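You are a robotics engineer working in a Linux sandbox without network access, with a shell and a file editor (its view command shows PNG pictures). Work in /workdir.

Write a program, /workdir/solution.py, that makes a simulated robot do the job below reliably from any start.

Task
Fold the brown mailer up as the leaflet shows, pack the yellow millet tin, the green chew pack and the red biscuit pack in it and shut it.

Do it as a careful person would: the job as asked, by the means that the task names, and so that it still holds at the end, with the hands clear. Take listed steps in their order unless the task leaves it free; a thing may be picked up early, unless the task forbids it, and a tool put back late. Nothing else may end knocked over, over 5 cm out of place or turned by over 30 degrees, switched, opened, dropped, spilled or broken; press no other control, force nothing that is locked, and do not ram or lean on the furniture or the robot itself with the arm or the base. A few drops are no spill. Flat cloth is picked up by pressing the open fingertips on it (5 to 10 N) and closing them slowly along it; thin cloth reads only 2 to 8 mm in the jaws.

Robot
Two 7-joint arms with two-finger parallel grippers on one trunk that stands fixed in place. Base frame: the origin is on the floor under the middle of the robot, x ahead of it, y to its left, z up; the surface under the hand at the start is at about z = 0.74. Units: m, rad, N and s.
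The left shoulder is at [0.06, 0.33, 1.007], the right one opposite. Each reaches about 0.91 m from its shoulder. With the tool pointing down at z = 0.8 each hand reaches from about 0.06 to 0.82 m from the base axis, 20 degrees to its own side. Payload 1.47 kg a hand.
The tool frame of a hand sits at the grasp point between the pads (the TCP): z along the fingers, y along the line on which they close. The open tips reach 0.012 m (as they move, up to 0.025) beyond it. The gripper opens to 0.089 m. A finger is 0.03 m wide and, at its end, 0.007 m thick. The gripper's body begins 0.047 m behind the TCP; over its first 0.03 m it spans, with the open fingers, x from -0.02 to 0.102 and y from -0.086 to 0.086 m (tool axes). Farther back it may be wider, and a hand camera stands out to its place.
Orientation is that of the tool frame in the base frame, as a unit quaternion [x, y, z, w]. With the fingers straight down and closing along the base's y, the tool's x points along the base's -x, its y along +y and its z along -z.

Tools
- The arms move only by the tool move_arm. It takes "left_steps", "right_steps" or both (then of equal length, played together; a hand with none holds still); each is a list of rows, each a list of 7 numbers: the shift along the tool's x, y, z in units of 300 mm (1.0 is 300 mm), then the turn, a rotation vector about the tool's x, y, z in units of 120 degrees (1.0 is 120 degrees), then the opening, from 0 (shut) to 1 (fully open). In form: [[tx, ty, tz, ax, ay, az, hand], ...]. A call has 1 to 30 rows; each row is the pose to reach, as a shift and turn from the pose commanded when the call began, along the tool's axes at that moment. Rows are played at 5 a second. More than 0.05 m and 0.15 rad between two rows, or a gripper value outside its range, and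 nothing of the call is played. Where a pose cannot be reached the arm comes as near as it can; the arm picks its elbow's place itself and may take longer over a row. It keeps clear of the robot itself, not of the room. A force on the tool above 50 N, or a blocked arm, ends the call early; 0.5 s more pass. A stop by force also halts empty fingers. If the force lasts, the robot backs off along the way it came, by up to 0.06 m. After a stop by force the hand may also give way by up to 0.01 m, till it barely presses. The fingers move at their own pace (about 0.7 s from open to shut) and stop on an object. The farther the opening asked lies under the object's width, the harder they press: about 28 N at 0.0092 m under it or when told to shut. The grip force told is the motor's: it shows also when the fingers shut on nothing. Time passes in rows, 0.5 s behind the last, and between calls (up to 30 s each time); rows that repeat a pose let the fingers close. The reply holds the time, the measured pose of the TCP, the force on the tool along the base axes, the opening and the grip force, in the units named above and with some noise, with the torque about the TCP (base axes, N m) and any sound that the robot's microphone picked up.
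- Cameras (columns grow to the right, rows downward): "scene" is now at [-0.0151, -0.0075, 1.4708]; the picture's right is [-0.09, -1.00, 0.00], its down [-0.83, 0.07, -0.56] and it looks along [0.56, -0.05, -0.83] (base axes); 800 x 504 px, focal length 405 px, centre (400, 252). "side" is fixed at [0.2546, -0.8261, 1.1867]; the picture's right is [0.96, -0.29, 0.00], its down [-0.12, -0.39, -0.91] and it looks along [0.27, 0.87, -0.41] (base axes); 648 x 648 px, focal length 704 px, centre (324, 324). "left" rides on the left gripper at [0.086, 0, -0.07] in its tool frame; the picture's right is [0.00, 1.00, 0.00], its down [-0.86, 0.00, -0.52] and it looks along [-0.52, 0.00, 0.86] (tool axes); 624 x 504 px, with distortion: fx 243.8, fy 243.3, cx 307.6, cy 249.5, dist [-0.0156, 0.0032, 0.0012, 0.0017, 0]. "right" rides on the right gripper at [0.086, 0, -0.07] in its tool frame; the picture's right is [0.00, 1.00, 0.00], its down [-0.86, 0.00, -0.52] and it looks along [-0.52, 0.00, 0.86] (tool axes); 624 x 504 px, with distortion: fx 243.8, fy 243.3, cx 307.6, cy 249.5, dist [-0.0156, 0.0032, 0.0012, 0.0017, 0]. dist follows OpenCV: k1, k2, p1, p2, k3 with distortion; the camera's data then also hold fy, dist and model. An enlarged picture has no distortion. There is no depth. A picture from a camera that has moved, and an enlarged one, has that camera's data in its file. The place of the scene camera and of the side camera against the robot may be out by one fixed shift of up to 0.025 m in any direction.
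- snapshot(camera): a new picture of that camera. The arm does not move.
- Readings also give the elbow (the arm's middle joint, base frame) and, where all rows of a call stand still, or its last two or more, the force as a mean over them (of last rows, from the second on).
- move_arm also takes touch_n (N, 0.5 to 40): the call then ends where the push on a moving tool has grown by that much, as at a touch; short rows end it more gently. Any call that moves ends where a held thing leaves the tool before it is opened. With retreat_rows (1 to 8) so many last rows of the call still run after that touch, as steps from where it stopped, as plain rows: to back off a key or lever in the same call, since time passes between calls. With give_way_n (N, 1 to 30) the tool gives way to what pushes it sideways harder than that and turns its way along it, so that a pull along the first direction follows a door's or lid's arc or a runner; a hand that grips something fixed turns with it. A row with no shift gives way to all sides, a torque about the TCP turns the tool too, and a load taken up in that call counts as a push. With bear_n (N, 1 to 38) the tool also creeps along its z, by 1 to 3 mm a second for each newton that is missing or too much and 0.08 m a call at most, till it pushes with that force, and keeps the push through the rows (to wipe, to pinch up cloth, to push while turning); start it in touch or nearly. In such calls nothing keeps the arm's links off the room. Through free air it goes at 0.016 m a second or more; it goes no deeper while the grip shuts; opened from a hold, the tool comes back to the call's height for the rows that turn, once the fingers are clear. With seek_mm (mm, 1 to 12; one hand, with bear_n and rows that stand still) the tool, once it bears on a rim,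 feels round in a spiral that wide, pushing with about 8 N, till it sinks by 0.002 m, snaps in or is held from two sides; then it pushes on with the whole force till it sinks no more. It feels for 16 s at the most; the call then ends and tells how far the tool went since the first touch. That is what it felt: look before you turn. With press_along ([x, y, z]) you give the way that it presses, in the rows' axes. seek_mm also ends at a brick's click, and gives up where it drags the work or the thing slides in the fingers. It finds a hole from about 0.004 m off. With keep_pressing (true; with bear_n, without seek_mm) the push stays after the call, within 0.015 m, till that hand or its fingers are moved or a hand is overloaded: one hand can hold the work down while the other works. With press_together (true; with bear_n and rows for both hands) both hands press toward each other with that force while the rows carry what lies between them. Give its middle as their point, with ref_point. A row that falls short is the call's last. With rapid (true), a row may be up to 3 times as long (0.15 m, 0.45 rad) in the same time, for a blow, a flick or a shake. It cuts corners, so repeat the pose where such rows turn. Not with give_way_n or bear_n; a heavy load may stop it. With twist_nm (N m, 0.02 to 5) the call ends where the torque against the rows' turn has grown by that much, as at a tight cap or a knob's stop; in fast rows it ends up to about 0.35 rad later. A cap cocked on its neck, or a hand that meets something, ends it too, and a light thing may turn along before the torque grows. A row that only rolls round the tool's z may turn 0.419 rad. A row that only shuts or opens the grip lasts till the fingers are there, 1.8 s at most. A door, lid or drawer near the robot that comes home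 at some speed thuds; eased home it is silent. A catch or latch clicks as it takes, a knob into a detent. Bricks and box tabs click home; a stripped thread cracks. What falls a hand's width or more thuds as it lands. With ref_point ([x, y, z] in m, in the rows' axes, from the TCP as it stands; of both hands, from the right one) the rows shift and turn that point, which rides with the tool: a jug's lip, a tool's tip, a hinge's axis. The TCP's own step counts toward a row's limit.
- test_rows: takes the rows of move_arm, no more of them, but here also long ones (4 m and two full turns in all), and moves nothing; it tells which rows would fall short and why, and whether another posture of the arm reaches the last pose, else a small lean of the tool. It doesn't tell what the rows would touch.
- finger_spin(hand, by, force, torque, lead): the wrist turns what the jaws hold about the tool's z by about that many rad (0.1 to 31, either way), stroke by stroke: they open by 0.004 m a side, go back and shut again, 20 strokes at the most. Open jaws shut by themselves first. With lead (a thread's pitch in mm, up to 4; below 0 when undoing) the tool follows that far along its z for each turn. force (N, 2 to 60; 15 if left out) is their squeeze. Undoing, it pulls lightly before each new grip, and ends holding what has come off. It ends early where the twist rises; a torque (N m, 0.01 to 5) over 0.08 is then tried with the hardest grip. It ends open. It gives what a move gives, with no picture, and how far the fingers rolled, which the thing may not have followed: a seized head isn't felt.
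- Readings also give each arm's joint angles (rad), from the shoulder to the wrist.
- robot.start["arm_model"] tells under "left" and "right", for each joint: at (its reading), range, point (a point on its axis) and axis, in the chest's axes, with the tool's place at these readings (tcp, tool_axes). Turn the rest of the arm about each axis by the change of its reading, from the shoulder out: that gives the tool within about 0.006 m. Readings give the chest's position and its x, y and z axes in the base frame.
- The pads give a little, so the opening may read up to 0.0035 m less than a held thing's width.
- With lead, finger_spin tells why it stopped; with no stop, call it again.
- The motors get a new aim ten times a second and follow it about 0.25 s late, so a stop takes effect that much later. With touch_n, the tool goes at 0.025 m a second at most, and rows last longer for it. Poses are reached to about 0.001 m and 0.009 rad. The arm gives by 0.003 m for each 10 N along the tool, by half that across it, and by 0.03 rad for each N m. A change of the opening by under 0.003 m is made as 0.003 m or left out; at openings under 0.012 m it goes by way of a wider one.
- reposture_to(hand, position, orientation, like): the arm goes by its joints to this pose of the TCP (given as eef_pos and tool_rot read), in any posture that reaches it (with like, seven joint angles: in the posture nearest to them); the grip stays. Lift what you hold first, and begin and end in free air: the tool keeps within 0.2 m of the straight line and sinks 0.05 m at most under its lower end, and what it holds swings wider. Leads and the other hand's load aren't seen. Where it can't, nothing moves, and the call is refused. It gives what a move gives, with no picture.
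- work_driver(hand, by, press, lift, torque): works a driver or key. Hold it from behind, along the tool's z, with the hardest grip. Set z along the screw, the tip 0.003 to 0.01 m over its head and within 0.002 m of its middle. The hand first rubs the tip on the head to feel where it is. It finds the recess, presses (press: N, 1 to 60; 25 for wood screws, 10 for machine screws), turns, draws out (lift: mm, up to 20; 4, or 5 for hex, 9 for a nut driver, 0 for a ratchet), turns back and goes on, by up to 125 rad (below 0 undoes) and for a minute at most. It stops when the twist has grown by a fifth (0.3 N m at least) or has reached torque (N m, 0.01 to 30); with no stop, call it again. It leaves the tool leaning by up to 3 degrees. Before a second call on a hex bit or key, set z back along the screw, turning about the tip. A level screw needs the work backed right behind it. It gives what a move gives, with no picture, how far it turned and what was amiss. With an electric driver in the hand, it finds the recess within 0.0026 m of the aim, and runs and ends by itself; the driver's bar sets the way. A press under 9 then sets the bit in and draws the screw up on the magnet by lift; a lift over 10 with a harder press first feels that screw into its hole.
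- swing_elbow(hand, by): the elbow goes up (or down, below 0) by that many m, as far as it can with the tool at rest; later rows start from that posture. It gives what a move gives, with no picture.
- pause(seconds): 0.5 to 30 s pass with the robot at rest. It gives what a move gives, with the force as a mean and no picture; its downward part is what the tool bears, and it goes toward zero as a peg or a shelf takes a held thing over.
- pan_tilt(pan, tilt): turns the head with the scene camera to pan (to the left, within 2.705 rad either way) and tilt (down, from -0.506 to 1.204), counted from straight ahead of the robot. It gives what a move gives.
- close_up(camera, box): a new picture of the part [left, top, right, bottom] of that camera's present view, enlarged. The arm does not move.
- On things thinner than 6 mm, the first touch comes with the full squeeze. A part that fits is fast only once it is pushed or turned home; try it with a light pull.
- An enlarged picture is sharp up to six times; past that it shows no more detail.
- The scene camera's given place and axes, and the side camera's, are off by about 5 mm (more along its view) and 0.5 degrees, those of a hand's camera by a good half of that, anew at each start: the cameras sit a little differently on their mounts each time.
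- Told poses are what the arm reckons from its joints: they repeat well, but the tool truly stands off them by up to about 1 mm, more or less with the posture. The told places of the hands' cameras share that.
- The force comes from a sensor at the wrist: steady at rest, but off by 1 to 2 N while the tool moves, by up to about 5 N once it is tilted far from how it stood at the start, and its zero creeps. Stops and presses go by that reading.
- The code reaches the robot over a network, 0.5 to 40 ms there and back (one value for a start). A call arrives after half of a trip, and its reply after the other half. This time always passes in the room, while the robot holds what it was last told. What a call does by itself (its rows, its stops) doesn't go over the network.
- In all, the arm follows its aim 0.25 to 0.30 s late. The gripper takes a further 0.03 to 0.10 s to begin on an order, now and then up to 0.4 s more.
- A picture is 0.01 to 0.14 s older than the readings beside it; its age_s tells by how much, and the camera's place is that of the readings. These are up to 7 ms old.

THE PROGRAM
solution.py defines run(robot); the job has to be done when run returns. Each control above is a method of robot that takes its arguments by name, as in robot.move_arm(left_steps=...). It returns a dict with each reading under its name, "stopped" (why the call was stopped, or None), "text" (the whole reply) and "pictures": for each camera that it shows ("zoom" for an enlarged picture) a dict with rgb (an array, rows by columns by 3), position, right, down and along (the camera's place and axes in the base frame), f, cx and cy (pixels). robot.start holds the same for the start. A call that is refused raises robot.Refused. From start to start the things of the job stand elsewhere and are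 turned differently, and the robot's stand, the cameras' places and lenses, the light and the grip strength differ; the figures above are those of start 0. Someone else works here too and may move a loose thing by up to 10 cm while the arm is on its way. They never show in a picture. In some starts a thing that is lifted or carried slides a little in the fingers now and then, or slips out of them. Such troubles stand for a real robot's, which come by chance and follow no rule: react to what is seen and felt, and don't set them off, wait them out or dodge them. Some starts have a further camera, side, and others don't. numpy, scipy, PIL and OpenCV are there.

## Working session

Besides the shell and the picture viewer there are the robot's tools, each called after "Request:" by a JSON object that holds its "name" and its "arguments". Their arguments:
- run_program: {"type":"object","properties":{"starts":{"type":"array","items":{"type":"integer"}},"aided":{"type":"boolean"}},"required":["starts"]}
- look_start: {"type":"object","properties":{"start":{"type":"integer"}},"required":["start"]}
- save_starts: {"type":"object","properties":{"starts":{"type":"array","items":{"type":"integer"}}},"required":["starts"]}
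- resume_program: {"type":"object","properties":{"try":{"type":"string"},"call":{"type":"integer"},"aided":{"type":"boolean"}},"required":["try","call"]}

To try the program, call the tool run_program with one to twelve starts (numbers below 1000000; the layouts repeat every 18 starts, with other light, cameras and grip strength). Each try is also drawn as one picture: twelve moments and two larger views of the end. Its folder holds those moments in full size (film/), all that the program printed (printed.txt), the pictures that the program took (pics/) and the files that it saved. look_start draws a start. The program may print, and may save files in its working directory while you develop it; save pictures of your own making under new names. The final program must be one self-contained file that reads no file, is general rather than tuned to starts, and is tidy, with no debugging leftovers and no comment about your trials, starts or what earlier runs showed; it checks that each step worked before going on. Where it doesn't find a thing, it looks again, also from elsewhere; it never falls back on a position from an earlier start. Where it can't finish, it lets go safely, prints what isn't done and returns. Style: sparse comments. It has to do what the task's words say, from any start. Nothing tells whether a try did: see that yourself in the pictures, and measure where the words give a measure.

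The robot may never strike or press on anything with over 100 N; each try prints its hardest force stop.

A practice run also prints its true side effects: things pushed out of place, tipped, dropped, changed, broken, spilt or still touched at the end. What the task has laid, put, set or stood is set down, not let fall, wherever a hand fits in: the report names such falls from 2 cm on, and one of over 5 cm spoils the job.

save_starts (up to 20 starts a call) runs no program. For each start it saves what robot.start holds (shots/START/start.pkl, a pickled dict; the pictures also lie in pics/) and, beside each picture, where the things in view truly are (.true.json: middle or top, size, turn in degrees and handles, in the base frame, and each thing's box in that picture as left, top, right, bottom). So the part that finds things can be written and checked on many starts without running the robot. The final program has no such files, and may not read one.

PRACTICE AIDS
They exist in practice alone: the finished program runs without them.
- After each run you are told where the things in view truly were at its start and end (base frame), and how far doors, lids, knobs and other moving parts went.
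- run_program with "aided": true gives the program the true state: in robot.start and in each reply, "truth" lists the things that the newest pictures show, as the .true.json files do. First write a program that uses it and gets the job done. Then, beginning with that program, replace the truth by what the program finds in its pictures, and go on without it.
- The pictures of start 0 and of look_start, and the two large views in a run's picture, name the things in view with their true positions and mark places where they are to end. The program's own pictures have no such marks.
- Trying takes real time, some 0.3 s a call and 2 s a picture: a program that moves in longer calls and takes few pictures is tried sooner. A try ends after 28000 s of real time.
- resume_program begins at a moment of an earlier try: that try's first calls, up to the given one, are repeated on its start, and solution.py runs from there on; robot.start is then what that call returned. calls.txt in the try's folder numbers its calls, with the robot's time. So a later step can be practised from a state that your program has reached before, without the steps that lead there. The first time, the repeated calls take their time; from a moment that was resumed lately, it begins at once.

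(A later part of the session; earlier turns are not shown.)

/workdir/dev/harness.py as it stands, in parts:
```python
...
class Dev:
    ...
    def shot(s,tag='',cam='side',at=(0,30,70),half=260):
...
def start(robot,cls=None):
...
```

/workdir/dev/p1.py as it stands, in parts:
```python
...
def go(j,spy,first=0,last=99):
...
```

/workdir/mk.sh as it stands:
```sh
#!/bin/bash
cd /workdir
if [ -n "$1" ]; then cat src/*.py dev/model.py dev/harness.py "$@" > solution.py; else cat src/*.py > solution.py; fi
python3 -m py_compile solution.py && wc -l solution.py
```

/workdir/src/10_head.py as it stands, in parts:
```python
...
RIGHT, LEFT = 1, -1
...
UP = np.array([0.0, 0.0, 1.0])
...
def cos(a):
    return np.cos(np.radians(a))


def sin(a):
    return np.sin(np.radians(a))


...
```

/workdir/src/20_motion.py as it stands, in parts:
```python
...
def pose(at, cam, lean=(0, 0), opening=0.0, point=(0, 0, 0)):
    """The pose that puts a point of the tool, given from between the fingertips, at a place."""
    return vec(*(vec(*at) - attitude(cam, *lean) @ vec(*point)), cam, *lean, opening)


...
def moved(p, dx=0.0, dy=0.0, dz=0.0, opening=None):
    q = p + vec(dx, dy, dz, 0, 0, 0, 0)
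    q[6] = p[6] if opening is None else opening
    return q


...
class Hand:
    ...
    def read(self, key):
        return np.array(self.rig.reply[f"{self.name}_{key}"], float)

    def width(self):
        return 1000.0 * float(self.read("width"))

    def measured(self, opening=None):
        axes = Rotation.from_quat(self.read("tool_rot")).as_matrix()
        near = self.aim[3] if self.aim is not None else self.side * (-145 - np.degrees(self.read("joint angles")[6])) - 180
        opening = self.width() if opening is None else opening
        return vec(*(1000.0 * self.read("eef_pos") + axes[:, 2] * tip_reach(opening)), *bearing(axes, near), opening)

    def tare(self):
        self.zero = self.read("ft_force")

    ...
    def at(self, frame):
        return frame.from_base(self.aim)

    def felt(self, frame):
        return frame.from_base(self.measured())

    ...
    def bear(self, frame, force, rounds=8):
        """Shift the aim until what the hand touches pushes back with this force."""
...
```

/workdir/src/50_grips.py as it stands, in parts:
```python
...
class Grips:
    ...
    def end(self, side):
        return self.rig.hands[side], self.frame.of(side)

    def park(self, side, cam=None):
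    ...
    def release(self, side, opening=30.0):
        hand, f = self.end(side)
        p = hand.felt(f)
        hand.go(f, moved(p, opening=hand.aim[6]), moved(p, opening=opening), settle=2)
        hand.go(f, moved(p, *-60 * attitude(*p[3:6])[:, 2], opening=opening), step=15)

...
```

```bash
cd /workdir; cat > dev/e10.py <<'E'
def run(robot):
    j,spy=start(robot)
    for h in j.rig.hands.values(): h.zero=np.zeros(3)
    R,L=j.rig.hands[RIGHT],j.rig.hands[LEFT]
    R.aim=R.measured(0.0); L.aim=L.measured(14.0); L.tare(); R.tare()
    hand,f=j.end(LEFT)
    def ang(tag):
        a=[spy.ang[k,LEFT] for k in('outer','top','inner')]
        x=98.3+66.1*cos(a[0])+6.6*cos(a[0]+a[1])+65.3*cos(sum(a)); z=1.45+66.1*sin(a[0])+6.6*sin(a[0]+a[1])+65.3*sin(sum(a))
        print(tag,a,f'x={x:.1f} z={z:.1f}',[t for t in spy.th['brown mailer left inner wall'].items() if t[0] in('centre','pivot','handles')],hand.force(f),hand.felt(f)[:3],f'w={hand.width():.1f}')
    ang('start')
    hand.go(f, moved(hand.at(f), dz=-20), step=4, settle=1)
    for force in (8,14,22,30,37,43):
        hand.bear(f, force*UP, 3); ang(force)
    j.dev.shot('pressed','scene',(-90,0,30),90)
    hand.bear(f,6*UP,3)
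    j.release(LEFT); ang('free'); j.park(LEFT,-270)
    j.dev.shot('free','scene',(-90,0,30),90)
E
./mk.sh dev/e10.py
```

```text
1045 solution.py
```

Request:
{"name": "resume_program", "arguments": {"try": "045_start4", "call": 227, "aided": true}}

```text
start 4: the program ran to its end; ended at 455 s after 21 calls; force stops 0; side effects: treat mailer right front ear is still touched; treat mailer right back ear is still touched; picture: runs/046_start4/film.png
truly, at the start (base frame, m): brown mailer middle [0.493, 0.005, 0.741], turned -80.0 degrees; yellow millet tin middle [0.658, 0.289, 0.748], turned -5.0 degrees; brown mailer inside top [0.497, 0.005, 0.743], turned -80.0 degrees; green chew pack middle [0.63, -0.179, 0.748], turned 116.0 degrees; red biscuit pack middle [0.618, -0.366, 0.748], turned -173.0 degrees; brown mailer left outer wall middle [0.471, 0.134, 0.741], turned to -0.0 degrees (shut 90.0, open 0.0); brown mailer left wall top middle [0.464, 0.17, 0.741], turned to 0.0 degrees (shut 90.0, open 0.0); brown mailer left front ear middle [0.386, 0.108, 0.741], turned to -0.0 degrees (shut 90.0, open 0.0); brown mailer left inner wall middle [0.458, 0.205, 0.741], turned to 0.0 degrees (shut 90.0, open 0.0); brown mailer left back ear middle [0.559, 0.138, 0.741], turned to 0.0 degrees (shut 90.0, open 0.0); brown mailer front wall middle [0.405, -0.01, 0.741], turned to 0.0 degrees (shut 90.0, open 0.0); brown mailer back wall middle [0.582, 0.02, 0.741], turned to -0.0 degrees (shut 90.0, open 0.0); brown mailer left lid wing middle [0.649, 0.145, 0.741], turned to 0.0 degrees (shut 90.0, open 0.0); brown mailer lid middle [0.668, 0.035, 0.741], turned to -0.0 degrees (shut 90.0, open 0.0); brown mailer right front ear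 middle [0.427, -0.129, 0.741], turned to -0.0 degrees (shut 90.0, open 0.0); brown mailer right inner wall middle [0.528, -0.196, 0.741], turned to 0.0 degrees (shut 90.0, open 0.0)
truly, at the end (base frame, m): brown mailer middle [0.504, -0.002, 0.742], turned -93.0 degrees; yellow millet tin middle [0.648, 0.34, 0.748], turned -5.0 degrees; brown mailer inside top [0.508, -0.002, 0.743], turned -93.0 degrees; green chew pack middle [0.488, -0.34, 0.748], turned 116.0 degrees; red biscuit pack middle [0.618, -0.366, 0.748], turned -173.0 degrees; brown mailer right front ear middle [0.466, -0.095, 0.774], turned to 90.0 degrees (shut 90.0, open 0.0); brown mailer right back ear middle [0.533, -0.099, 0.775], turned to 90.0 degrees (shut 90.0, open 0.0); brown mailer right outer wall middle [0.497, -0.133, 0.742], turned to 0.7 degrees (shut 90.0, open 0.0); brown mailer right wall top middle [0.495, -0.17, 0.742], turned to 0.1 degrees (shut 90.0, open 0.0); brown mailer right lid wing middle [0.565, -0.117, 0.862], turned to 1.2 degrees (shut 90.0, open 0.0); brown mailer front wall middle [0.446, 0.001, 0.774], turned to 86.9 degrees (shut 90.0, open 0.0); brown mailer back wall middle [0.563, -0.005, 0.775], turned to 85.5 degrees (shut 90.0, open 0.0); brown mailer right inner wall middle [0.493, -0.205, 0.743], turned to 0.0 degrees (shut 90.0, open 0.0); brown mailer lid middle [0.571, -0.006, 0.862], turned to -1.4 degrees (shut 90.0, open 0.0); brown mailer left inner wall middle [0.509, 0.089, 0.775], turned to 86.4 degrees (shut 90.0, open 0.0); brown mailer left wall top middle [0.509, 0.093, 0.807], turned to 93.0 degrees (shut 90.0, open 0.0)
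truly, parts that move: brown mailer left outer wall turns from 90 (shut) to 0 (open) degrees: -0 at the start, -0.2 to 90.4 on the way, 89.6 at the end; brown mailer left wall top turns from 90 (shut) to 0 (open) degrees: 0 at the start, -0.5 to 95.6 on the way, 93 at the end; brown mailer left front ear turns from 90 (shut) to 0 (open) degrees: -0 at the start, -15.1 to 167.1 on the way, 89.5 at the end; brown mailer left inner wall turns from 90 (shut) to 0 (open) degrees: 0 at the start, 0 to 109.2 on the way, 86.4 at the end; brown mailer left back ear turns from 90 (shut) to 0 (open) degrees: 0 at the start, -14.1 to 159.8 on the way, 89.5 at the end; brown mailer front wall turns from 90 (shut) to 0 (open) degrees: 0 at the start, 0 to 144.4 on the way, 86.9 at the end; brown mailer back wall turns from 90 (shut) to 0 (open) degrees: -0 at the start, -0 to 143.6 on the way, 85.5 at the end; brown mailer left lid wing turns from 90 (shut) to 0 (open) degrees: 0 at the start, 0 to 1.2 on the way, 0.1 at the end
layout 12
start [89.7, 76.7, 102.5] x=91.0 z=3.8 [('centre', [0.51, 0.09, 0.777]), ('handles', [[0.51, 0.089, 0.752]]), ('pivot', [0.51, 0.09, 0.809])] [0. 0. 0.] [95. 19. 40.] w=13.6
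  >>#1 heard: click, click
8 [89.6, 81.3, 98.1] x=91.1 z=3.3 [('centre', [0.509, 0.089, 0.776]), ('handles', [[0.509, 0.089, 0.751]]), ('pivot', [0.509, 0.09, 0.809])] [ 0.2 -0.7  6.8] [94.5 18.8 20.2] w=13.6
14 [90.3, 85.1, 94.3] x=91.0 z=2.8 [('centre', [0.509, 0.089, 0.776]), ('handles', [[0.509, 0.089, 0.751]]), ('pivot', [0.509, 0.089, 0.808])] [-0.2 -1.7 14.2] [93.5 18.7 19.5] w=13.6
22 [90.4, 88.9, 90.8] x=91.4 z=2.3 [('centre', [0.509, 0.089, 0.775]), ('handles', [[0.509, 0.089, 0.75]]), ('pivot', [0.509, 0.089, 0.808])] [ 0.  -1.5 21.7] [93.7 18.4 18.7] w=13.6
30 [90.4, 92.2, 88.2] x=92.2 z=2.0 [('centre', [0.509, 0.09, 0.775]), ('handles', [[0.509, 0.09, 0.75]]), ('pivot', [0.509, 0.089, 0.807])] [-0.1  0.1 28.3] [93.4 18.4 18.3] w=13.6
37 [90.4, 93.9, 86.5] x=92.2 z=1.8 [('centre', [0.509, 0.09, 0.774]), ('handles', [[0.51, 0.09, 0.75]]), ('pivot', [0.509, 0.089, 0.807])] [ 1.  -3.2 36.9] [93.1 18.7 18.1] w=13.6
43 [90.4, 94.0, 86.4] x=92.2 z=1.7 [('centre', [0.509, 0.09, 0.774]), ('handles', [[0.51, 0.09, 0.75]]), ('pivot', [0.509, 0.089, 0.807])] [ 0.7 -0.8 40.3] [93.  18.7 18.1] w=13.6
free [89.6, 93.0, 86.4] x=91.0 z=2.0 [('centre', [0.509, 0.089, 0.775]), ('handles', [[0.509, 0.089, 0.75]]), ('pivot', [0.509, 0.09, 0.807])] [ 0.2 -0.1  0. ] [ 94.4 -15.9  68.1] w=29.6
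```

```bash
cd /workdir; python3 - <<'E'
import pickle,numpy as np
c=lambda a:np.cos(np.radians(a)); s=lambda a:np.sin(np.radians(a))
for r in ('045_start4','045_start0'):
  D=pickle.load(open(f'runs/{r}/views.pkl','rb'))
  for i,d in enumerate(D):
    out=''
    for sd in (-1,1):
        a=[d['ang'].get((k,sd),0) for k in('outer','top','inner')]
        if a[0]>50:
            x=98.3+66.1*c(a[0])+6.6*c(a[0]+a[1])+65.3*c(sum(a)); z=1.45+66.1*s(a[0])+6.6*s(a[0]+a[1])+65.3*s(sum(a)); out+=f' {a} x={x:.1f} z={z:.1f}'
    print(i,d['tag'],d['call'],np.round(d['frame'],1),out,[ (n[:3],np.round(np.array(t['centre'][:2])*1000)) for n,t in d['th'].items() if n[0]!='b'] if i>=len(D)-3 or i<5 else '')
E
tail -25 runs/045_start4/calls.txt
```

```text
0 start 7 [493.    5.  -80.1]  [('yel', array([658., 289.])), ('gre', array([ 630., -179.])), ('red', array([ 618., -366.]))]
1 hand yellow millet tin 11 [493.    5.  -80.1]  [('yel', array([658., 289.])), ('gre', array([ 630., -179.])), ('red', array([ 618., -366.]))]
2 hand green chew pack 25 [493.3   4.8 -80.3]  [('yel', array([648., 340.])), ('gre', array([ 630., -179.])), ('red', array([ 618., -366.]))]
3 making room 38 [493.    5.  -80.1]  [('yel', array([648., 340.])), ('gre', array([ 488., -340.])), ('red', array([ 618., -366.]))]
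4 raising the front wall 39 [493.    5.  -80.1]  [('yel', array([648., 340.])), ('gre', array([ 488., -340.])), ('red', array([ 618., -366.]))]
5 raising the front wall 54 [459.2   1.3 -88.3]  
6 raising the front wall 64 [452.2   0.9 -89.6]  
7 raising the front wall 74 [452.4   1.  -89.8]  
8 raising the front wall 93 [454.4   0.6 -88.6]  
9 raising the back wall 98 [ 4.546e+02  4.000e-01 -8.860e+01]  
10 raising the back wall 130 [ 4.534e+02  4.000e-01 -8.920e+01]  
11 creasing the long walls 134 [ 4.533e+02  4.000e-01 -8.940e+01]  
12 creasing the long walls 145 [ 4.524e+02  4.000e-01 -8.970e+01]  
13 creasing the long walls 157 [ 4.582e+02  4.000e-01 -8.830e+01]  
14 folding the right ears 163 [500.4   0.  -90.2]  
15 folding the right ears 181 [504.1   3.9 -87. ]  
16 folding the left ears 187 [ 5.008e+02  2.000e-01 -9.000e+01]  
17 folding the left ears 205 [503.6  -1.9 -93. ]  
18 rolling the left wall 217 [503.6  -2.  -93.2]  
19 rolling the left wall 241 [503.7  -1.7 -93.2]  [89.8, 69.5, 108.7] x=90.1 z=4.6 
20 rolling the right wall 245 [502.7  -2.8 -93.6]  [90.0, 69.9, 110.2] x=92.2 z=4.5 [('yel', array([648., 340.])), ('gre', array([ 488., -340.])), ('red', array([ 618., -366.]))]
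21 rolling the right wall 268 [503.3  -2.  -93.2]  [89.8, 71.5, 107.6] x=91.0 z=4.4 [89.8, 69.5, 108.7] x=90.1 z=4.6 [('yel', array([648., 340.])), ('gre', array([ 488., -340.])), ('red', array([ 618., -366.]))]
22 hand green chew pack 272 [503.3  -2.  -93.2]  [89.8, 71.5, 107.6] x=91.0 z=4.4 [89.8, 69.5, 108.7] x=90.1 z=4.6 [('yel', array([648., 340.])), ('gre', array([ 488., -340.])), ('red', array([ 618., -366.]))]
0 start 7 [453.4 -69.7 -68.8]  [('yel', array([600., 274.])), ('gre', array([ 386., -354.])), ('red', array([ 571., -404.]))]
1 hand yellow millet tin 11 [453.4 -69.6 -69. ]  [('yel', array([600., 274.])), ('gre', array([ 386., -354.])), ('red', array([ 571., -404.]))]
2 making room 24 [453.3 -69.6 -68.7]  [('yel', array([600., 340.])), ('gre', array([ 386., -354.])), ('red', array([ 571., -404.]))]
3 raising the front wall 25 [453.3 -69.6 -68.7]  [('yel', array([600., 340.])), ('gre', array([ 386., -354.])), ('red', array([ 571., -404.]))]
4 raising the front wall 38 [413.3 -18.  -85. ]  [('yel', array([600., 340.])), ('gre', array([ 386., -354.])), ('red', array([ 571., -404.]))]
5 raising the front wall 45 [403.9  -4.  -88.8]  
6 raising the front wall 54 [403.8  -4.4 -88.7]  
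7 raising the front wall 74 [407.4  -4.  -87.3]  
8 raising the back wall 79 [407.6  -4.2 -87.4]  
9 raising the back wall 108 [406.8  -4.4 -87.4]  
10 creasing the long walls 112 [406.8  -4.3 -87.4]  
11 creasing the long walls 123 [405.7  -4.3 -87.7]  
12 creasing the long walls 135 [412.2  -4.5 -86.6]  
13 folding the right ears 141 [ 5.002e+02 -2.000e-01 -9.000e+01]  
14 folding the right ears 159 [503.9   7.  -86. ]  
15 folding the left ears 165 [ 5.002e+02  4.000e-01 -8.990e+01]  
16 folding the left ears 183 [502.1  -3.4 -93. ]  
17 rolling the left wall 195 [502.  -3. -93.]  
18 rolling the left wall 219 [501.9  -3.1 -93. ]  [89.6, 90.7, 88.7] x=91.0 z=2.2 [('yel', array([600., 340.])), ('gre', array([ 386., -354.])), ('red', array([ 571., -404.]))]
19 rolling the right wall 223 [502.  -3. -93.]  [89.8, 90.8, 89.7] x=92.3 z=2.2 [('yel', array([600., 340.])), ('gre', array([ 386., -354.])), ('red', array([ 571., -404.]))]
20 rolling the right wall 248 [503.   -3.3 -92.9]  [89.6, 89.8, 89.6] x=91.0 z=2.3 [50.3, 55.1, 50.2] x=79.3 z=85.6 [('yel', array([600., 340.])), ('gre', array([ 386., -354.])), ('red', array([ 571., -404.]))]
253 483.9 s move_arm
254 485.7 s move_arm
255 487.1 s move_arm
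256 489.0 s move_arm
257 489.9 s move_arm
258 491.1 s move_arm
259 492.1 s move_arm
260 493.7 s move_arm
261 495.1 s move_arm
262 497.5 s move_arm
263 502.1 s reposture_to
264 504.0 s move_arm
265 505.4 s move_arm
266 507.3 s move_arm
267 511.6 s reposture_to
268 511.6 s close_up
269 512.6 s move_arm
270 515.6 s reposture_to
271 518.2 s move_arm
272 518.2 s snapshot
273 519.4 s move_arm
274 521.0 s move_arm
275 523.9 s move_arm
276 525.3 s move_arm
277 525.3 s close_up
```

```bash
cd /workdir; grep -nE "^#22[0-9]|^#23[0-3]" runs/045_start0/printed.txt | cut -c1-200; cat > dev/e11.py <<'E'
def run(robot):
    j,spy=start(robot); side=RIGHT
    hand,f=j.end(side); holder=j.rig.hands[-side]
    holder.aim=holder.measured(0.0)
    def ang(tag):
        a=[spy.ang[k,side] for k in('outer','top','inner')]
        x=98.3+66.1*cos(a[0])+6.6*cos(a[0]+a[1])+65.3*cos(sum(a)); z=1.45+66.1*sin(a[0])+6.6*sin(a[0]+a[1])+65.3*sin(sum(a))
        print(tag,a,f'x={x:.1f} z={z:.1f}',hand.force(f),hand.felt(f)[:3],f'w={hand.width():.1f} cmd={hand.aim[6]:.1f} grip={hand.read("finger_force")} tilt',spy.th['brown mailer']['tilt'])
    ang('start'); print(hand.felt(f))
    for o,z in ((28,27),(24,27),(20,27.5),(17,28),(14,28.5),(11,29),(0,29)):
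        hand.go(f,pose((max(100.2-o/2,0) if o>11 else 95.3,20,z),-270,(0,-35),o),settle=2); ang(o)
    for k in range(3):
        if hand.width()<11: break
        w=hand.width()
        hand.go(f,pose((100.2-(w+4)/2,20,27),-270,(0,-35),w+4),settle=2); ang('open')
        hand.go(f,pose((95.3,20,29),-270,(0,-35),0),settle=4); ang('shut')
E
./mk.sh dev/e11.py
```

```text
86:#222 pinch w=9.5 d[-0.  0.]/0.0 
87:#227 under d[0.7 0.9]/0.0 Router=10 Rtop=6 Rinner=5 Fr[ 0.8 -0.2 -0.4] Fl[-0.4 -0.2  2.6]
88:#228 outer d[0.2 1. ]/0.1 RfE=89 Router=88 Fl[-1.2 -2.4  5.7]
89:#229 top d[-0.1  1. ]/0.1 Router=90 Rtop=79 Rinner=10 RbE=90 Fr[1.2 0.3 2.9] Fl[-1.6  0.7  3. ]
90:#230 150 w=34.6 d[-0.1  2. ]/0.7 Rtop=99 Rinner=48 Fr[-0.7 -0.9  0.9] Fl[-1.3 -1.8  6.3] !aa3
91:#231 inner w=20.9 d[2.2 2.1]/0.4 tilt1 Router=89 Rtop=91 Rinner=73 Fr[-3.3 -1.2 -0.3] Fl[1.7 0.7 3.8] !aa12
92:#232 pinch w=18.6 d[2.8 2.2]/0.7 tilt1 Rtop=84 Rinner=83 Fr[-3.  -1.2  0.3] Fl[2.3 0.7 3.8] !aa14
93:#233 cage w=18.6 d[2.9 1.8]/0.4 tilt1  Fl[2.4 0.9 3.9] !aa14
1043 solution.py
```

Request:
{"name": "resume_program", "arguments": {"try": "045_start0", "call": 230, "aided": true}}

```text
start 0: the program ran to its end; ended at 461 s after 7 calls; force stops 0; side effects: treat mailer right side is still touched; treat mailer right inner is still touched; treat mailer left side is still touched; treat mailer left inner is still touched; picture: runs/047_start0/film.png
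truly, at the start (base frame, m): brown mailer middle [0.453, -0.07, 0.741], turned -69.0 degrees; yellow millet tin middle [0.6, 0.274, 0.748], turned 97.0 degrees; brown mailer inside top [0.457, -0.068, 0.743], turned -69.0 degrees; green chew pack middle [0.386, -0.354, 0.748], turned 30.0 degrees; red biscuit pack middle [0.571, -0.404, 0.748], turned -151.0 degrees; brown mailer left wall top middle [0.393, 0.087, 0.741], turned to 0.0 degrees (shut 90.0, open 0.0); brown mailer left inner wall middle [0.38, 0.12, 0.741], turned to 0.0 degrees (shut 90.0, open 0.0); brown mailer left outer wall middle [0.406, 0.053, 0.741], turned to -0.0 degrees (shut 90.0, open 0.0); brown mailer right front ear middle [0.414, -0.213, 0.741], turned to -0.0 degrees (shut 90.0, open 0.0); brown mailer left front ear middle [0.328, 0.011, 0.741], turned to -0.0 degrees (shut 90.0, open 0.0); brown mailer left back ear middle [0.493, 0.074, 0.741], turned to 0.0 degrees (shut 90.0, open 0.0); brown mailer right outer wall middle [0.501, -0.192, 0.741], turned to -0.0 degrees (shut 90.0, open 0.0); brown mailer right wall top middle [0.514, -0.226, 0.741], turned to 0.0 degrees (shut 90.0, open 0.0); brown mailer right inner wall middle [0.527, -0.26, 0.741], turned to 0.0 degrees (shut 90.0, open 0.0); brown mailer front wall middle [0.37, -0.102, 0.741], turned to 0.0 degrees (shut 90.0, open 0.0); brown mailer left lid wing middle [0.579, 0.098, 0.741], turned to 0.0 degrees (shut 90.0, open 0.0)
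truly, at the end (base frame, m): brown mailer middle [0.505, -0.004, 0.741], turned -93.0 degrees; yellow millet tin middle [0.6, 0.34, 0.748], turned 97.0 degrees; brown mailer inside top [0.509, -0.005, 0.743], turned -93.0 degrees; green chew pack middle [0.386, -0.354, 0.748], turned 30.0 degrees; red biscuit pack middle [0.571, -0.404, 0.748], turned -151.0 degrees; brown mailer right inner wall middle [0.501, -0.096, 0.777], turned to 110.5 degrees (shut 90.0, open 0.0); brown mailer left wall top middle [0.509, 0.091, 0.809], turned to 70.5 degrees (shut 90.0, open 0.0); brown mailer right outer wall middle [0.5, -0.103, 0.775], turned to 90.0 degrees (shut 90.0, open 0.0); brown mailer left inner wall middle [0.509, 0.087, 0.777], turned to 109.6 degrees (shut 90.0, open 0.0); brown mailer left outer wall middle [0.509, 0.094, 0.775], turned to 89.9 degrees (shut 90.0, open 0.0); brown mailer right wall top middle [0.501, -0.099, 0.809], turned to 69.6 degrees (shut 90.0, open 0.0); brown mailer right back ear middle [0.535, -0.101, 0.775], turned to 89.6 degrees (shut 90.0, open 0.0); brown mailer left front ear middle [0.475, 0.092, 0.775], turned to 89.5 degrees (shut 90.0, open 0.0); brown mailer left back ear middle [0.543, 0.089, 0.775], turned to 89.5 degrees (shut 90.0, open 0.0); brown mailer right front ear middle [0.467, -0.098, 0.775], turned to 89.6 degrees (shut 90.0, open 0.0); brown mailer right lid wing middle [0.568, -0.119, 0.862], turned to 1.2 degrees (shut 90.0, open 0.0)
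truly, parts that move: brown mailer left wall top turns from 90 (shut) to 0 (open) degrees: 0 at the start, -0.5 to 98.1 on the way, 70.5 at the end; brown mailer left inner wall turns from 90 (shut) to 0 (open) degrees: 0 at the start, 0 to 110.2 on the way, 109.6 at the end; brown mailer left outer wall turns from 90 (shut) to 0 (open) degrees: -0 at the start, -0 to 90.4 on the way, 89.9 at the end; brown mailer right front ear turns from 90 (shut) to 0 (open) degrees: -0 at the start, -15.6 to 168.8 on the way, 89.6 at the end; brown mailer left front ear turns from 90 (shut) to 0 (open) degrees: -0 at the start, -15.6 to 167 on the way, 89.5 at the end; brown mailer left back ear turns from 90 (shut) to 0 (open) degrees: 0 at the start, -12.4 to 160.6 on the way, 89.5 at the end; brown mailer right outer wall turns from 90 (shut) to 0 (open) degrees: -0 at the start, -0 to 90.4 on the way, 90 at the end; brown mailer right wall top turns from 90 (shut) to 0 (open) degrees: 0 at the start, 0 to 93.4 on the way, 69.6 at the end
layout 3
start [90.3, 93.3, 55.0] x=57.3 z=11.4 [0. 0. 0.] [82.7 15.3 35.1] w=33.8 cmd=33.8 grip=1.6 tilt 0
[  82.7   15.3   35.1 -270.4   -0.1  -35.1   33.8]
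28 [89.9, 93.4, 65.6] x=68.3 z=6.2 [-1.8  0.7 -2. ] [87.  20.5 26.3] w=28.5 cmd=28.0 grip=1.3 tilt 0
24 [89.6, 93.3, 69.1] x=72.0 z=5.1 [-1.4  0.9 -2.4] [89.  20.3 26.3] w=25.1 cmd=24.0 grip=1.5 tilt 0
20 [89.1, 90.3, 74.0] x=74.1 z=5.0 [-2.6  0.9 -2. ] [90.1 20.3 27.1] w=23.2 cmd=20.0 grip=8.1 tilt 0
17 [89.0, 84.9, 81.7] x=76.7 z=5.0 [-2.8  0.4 -1.9] [91.3 20.7 27.6] w=21.3 cmd=17.0 grip=10.4 tilt 0
14 [89.1, 77.7, 92.3] x=80.6 z=4.9 [-2.8  0.9 -1.7] [93.2 20.3 28.3] w=18.2 cmd=14.0 grip=10.4 tilt 0
11 [89.5, 70.9, 103.9] x=86.2 z=4.8 [-3.   1.2 -2.1] [95.7 20.4 28.4] w=14.1 cmd=11.0 grip=8.0 tilt 0
0 [90.0, 69.6, 110.5] x=92.2 z=4.6 [0.8 1.  0.5] [97.  20.8 28.4] w=9.1 cmd=0.0 grip=28.4 tilt 0
```

```bash
cd /workdir; grep -n "took\|put " runs/045_start*/printed.txt | cut -c1-160; python3 - <<'E'
import cv2,numpy as np
a=cv2.imread('/workdir/runs/045_start4/v022.jpg'); b=cv2.imread('/workdir/runs/045_start4/film/11_525s.png')
b=cv2.resize(b,(int(b.shape[1]*a.shape[0]/b.shape[0]),a.shape[0]))
cv2.imwrite('/tmp/a.png',np.hstack([a,b])); print(a.shape,b.shape)
E
```

```text
runs/045_start0/printed.txt:2:#14 took yellow millet tin w=50.2 d[-0.  0.]/-0.2 
runs/045_start0/printed.txt:3:#21 put -3 w=50.2 d[-0.1 -0.2]/0.2  Fl[-0.4 -0.8  3.4]
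runs/045_start4/printed.txt:2:#14 took yellow millet tin w=50.8 d[0. 0.]/0.0 
runs/045_start4/printed.txt:3:#21 put -3 w=50.8 d[0. 0.]/0.0  Fl[-0.2 -0.1  2.3]
runs/045_start4/printed.txt:4:#28 took green chew pack w=33.6 d[0.2 0.3]/-0.3 
runs/045_start4/printed.txt:5:#35 put -3 w=33.6 d[0. 0.]/0.0  Fr[ 0.  -1.5  4.8]
runs/045_start4/printed.txt:100:#275 took green chew pack w=30.0 d[0. 0.]/0.0 
(504, 624, 3) (504, 806, 3)
```

View /tmp/a.png

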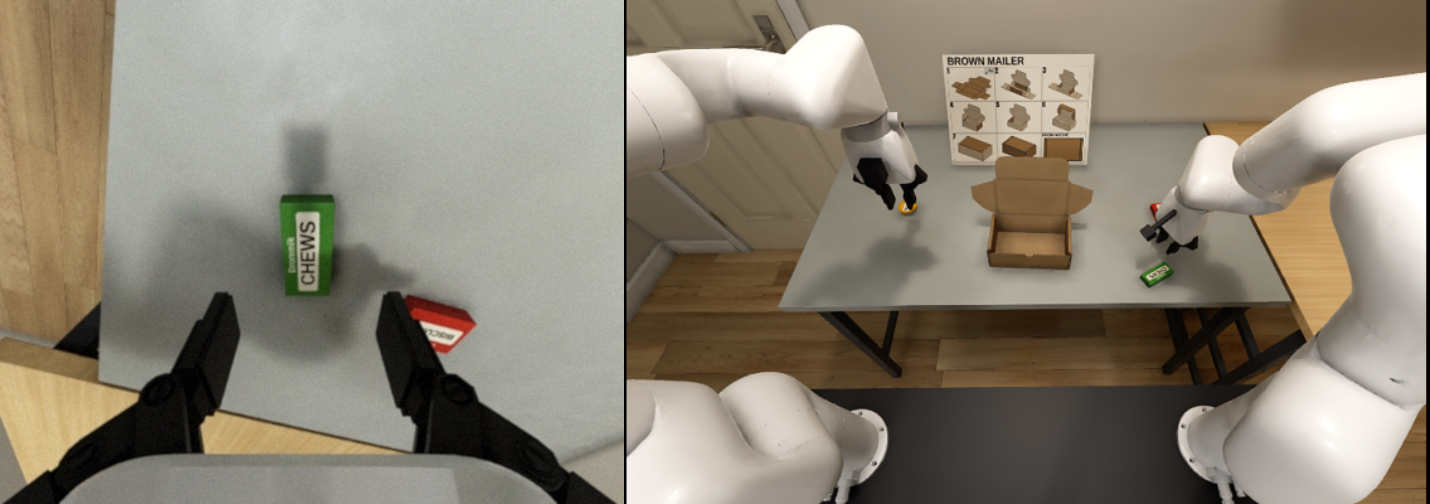

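```bash
cd /workdir
python3 - <<'E'
import pickle,numpy as np,json,glob,cv2
np.set_printoptions(precision=0,suppress=True,linewidth=200)
for k in range(18):
    s=pickle.load(open(f'/workdir/shots/{k}/start.pkl','rb'))
    T={}
    for f in glob.glob(f'/workdir/shots/{k}/pics/*.true.json'):
        t=json.load(open(f)); t=t if isinstance(t,list) else t['things']
        for x in t: T[x['name']]=x
    g=lambda n:(f"{n[:3]}{1000*np.array(T[n]['centre'][:2])}{T[n]['yaw']:.0f}" if n in T else n[:3]+'?')
    print(k,1000*np.array(s['left_eef_pos']),1000*np.array(s['right_eef_pos']),*[g(n) for n in('brown mailer','green chew pack','red biscuit pack','yellow millet tin')],round(s['pictures']['scene']['f']))
print(cv2.imread('/workdir/runs/045_start4/v014.jpg').shape, {k:(v if k!='rgb' else 0) for k,v in s['pictures']['left'].items()})
E
cat dev/edges.py
```

```text
0 [ 380.   95. 1069.] [ 393. -245. 1080.] bro[453. -70.]-69 gre[ 386. -354.]30 red[ 571. -404.]-151 yel[600. 274.]97 405
1 [460.  60. 981.] [ 492. -354.  979.] bro[512. -81.]-59 gre[ 645. -358.]148 red[ 742. -332.]-37 yel[528. 185.]78 340
2 [458.  68. 987.] [ 424. -337. 1051.] bro[560. -95.]-96 gre[ 502. -398.]-148 red[ 663. -316.]-102 yel[591. 289.]29 334
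3 [ 438.  149. 1003.] [ 493. -271.  998.] bro[443.  41.]-84 gre[ 476. -309.]0 red[ 684. -163.]-49 yel[595. 308.]-132 365
4 [446. 123. 999.] [ 409. -217. 1082.] bro[493.   5.]-80 gre[ 630. -179.]116 red[ 618. -366.]-173 yel[658. 289.]-5 344
5 [448. 113. 979.] [ 478. -245. 1018.] bro[557. -12.]-50 gre[ 596. -335.]160 red[ 744. -271.]94 yel[484. 370.]56 305
6 [ 390.   32. 1082.] [ 475. -400. 1044.] bro[ 512. -150.]-119 gre[ 380. -453.]158 red[ 556. -489.]130 yel[728.  50.]-129 340
7 [ 382.   89. 1072.] [ 594. -289.  987.] bro[515.  -6.]-66 gre[ 472. -360.]119 red[ 747. -187.]3 yel[573. 291.]-142 302
8 [ 441.  140. 1013.] [ 438. -150. 1000.] bro[523.  60.]-113 gre[ 633. -251.]-168 red[ 712. -283.]-92 yel[472. 360.]-4 366
9 [ 388.   51. 1082.] [ 493. -300.  974.] bro[621. -60.]107 gre[ 514. -427.]-33 red[ 630. -379.]61 yel[528. 264.]-130 341
10 [ 451.  105. 1026.] [ 398. -237. 1062.] bro[442. -78.]-70 gre[ 648. -248.]0 red[ 603. -378.]39 yel[678. 356.]87 364
11 [434. 162. 997.] [ 521. -334.  981.] bro[440.   8.]-55 gre[ 627. -217.]3 red[ 607. -368.]-84 yel[463. 267.]148 349
12 [ 429.  171. 1009.] [ 448. -114. 1036.] bro[462.  97.]-92 gre[ 524. -310.]-95 red[ 674. -143.]-121 yel[645. 334.]94 388
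13 [460.  47. 999.] [ 403. -350. 1035.] bro[ 467. -120.]-88 gre[ 511. -449.]156 red[ 633. -320.]-28 yel[666. 159.]112 410
14 [ 433.  162. 1016.] [ 415. -205. 1033.] bro[541.  49.]-20 gre[ 591. -259.]139 red[ 686. -194.]99 yel[503. 408.]16 332
15 [ 460.   47. 1012.] [ 382. -260. 1082.] bro[422. -68.]-81 gre[ 317. -425.]71 red[ 643. -360.]-33 yel[531. 177.]-142 358
16 [ 435.  157. 1034.] [ 403. -228. 1083.] bro[572.   4.]-102 gre[ 595. -295.]-119 red[ 776. -224.]151 yel[634. 356.]-116 314
17 [ 432.  166. 1038.] [ 435. -314. 1044.] bro[478.  13.]-70 gre[ 419. -412.]-164 red[ 619. -319.]104 yel[515. 312.]160 353
(504, 800, 3) {'position': array([0., 0., 1.]), 'right': array([-0.,  1., -0.]), 'down': array([1., 0., 1.]), 'along': array([ 1.,  0., -1.]), 'f': 243.8, 'cx': 307.6, 'cy': 249.5, 'fy': 243.3, 'dist': array([-0.,  0.,  0.,  0.,  0.]), 'model': 'radial', 'age_s': 0.11, 'rgb': 0}
import pickle,json,numpy as np,cv2
from scipy.optimize import least_squares
from scipy.spatial.transform import Rotation as Rot
out={}
for s in range(18):
    st=pickle.load(open(f'shots/{s}/start.pkl','rb')); c=st['pictures']['scene']
    th=[t for t in json.load(open(f'shots/{s}/pics/000_scene.true.json'))['things'] if 'size' in t and 'centre' in t and 'tin' not in t['name']]
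    A=np.array([c['right'],c['down'],c['along']]); C=np.array(c['position'])
    def proj(P,d):
        v=(P-C-d)@A.T; return np.stack([c['cx']+c['f']*v[...,0]/v[...,2],c['cy']+c['f']*v[...,1]/v[...,2]],-1)
    def res(d):
        r=[]
        for t in th:
            K=np.array([[a,b,e] for a in(-.5,.5) for b in(-.5,.5) for e in(-.5,.5)])*t['size']
            P=K@Rot.from_euler('z',t['yaw'],degrees=True).as_matrix().T+t['centre']; u=proj(P,d)
            b=np.array(t['box'],float); r+=list((u.min(0)+u.max(0))/2-(b[:2]+b[2:])/2)
        return np.r_[r,d*20]
    d=least_squares(res,np.zeros(3),loss='soft_l1').x
    X,Y=np.meshgrid(np.arange(.2,.46,.001),np.arange(-.45,.4,.004),indexing='ij')
    u=proj(np.stack([X,Y,X*0+.74],-1),d).astype('f4'); im=cv2.remap(c['rgb'],u[...,0],u[...,1],1).astype(float)
    p=np.median(im[...,2],axis=1); g=p[4:]-p[:-4]; k=g.argmax(); out[s]=202+int(k)
    print(s,(d*1000).round(0),out[s],g.max().round(),'side' in st['pictures'])
print(out)
```

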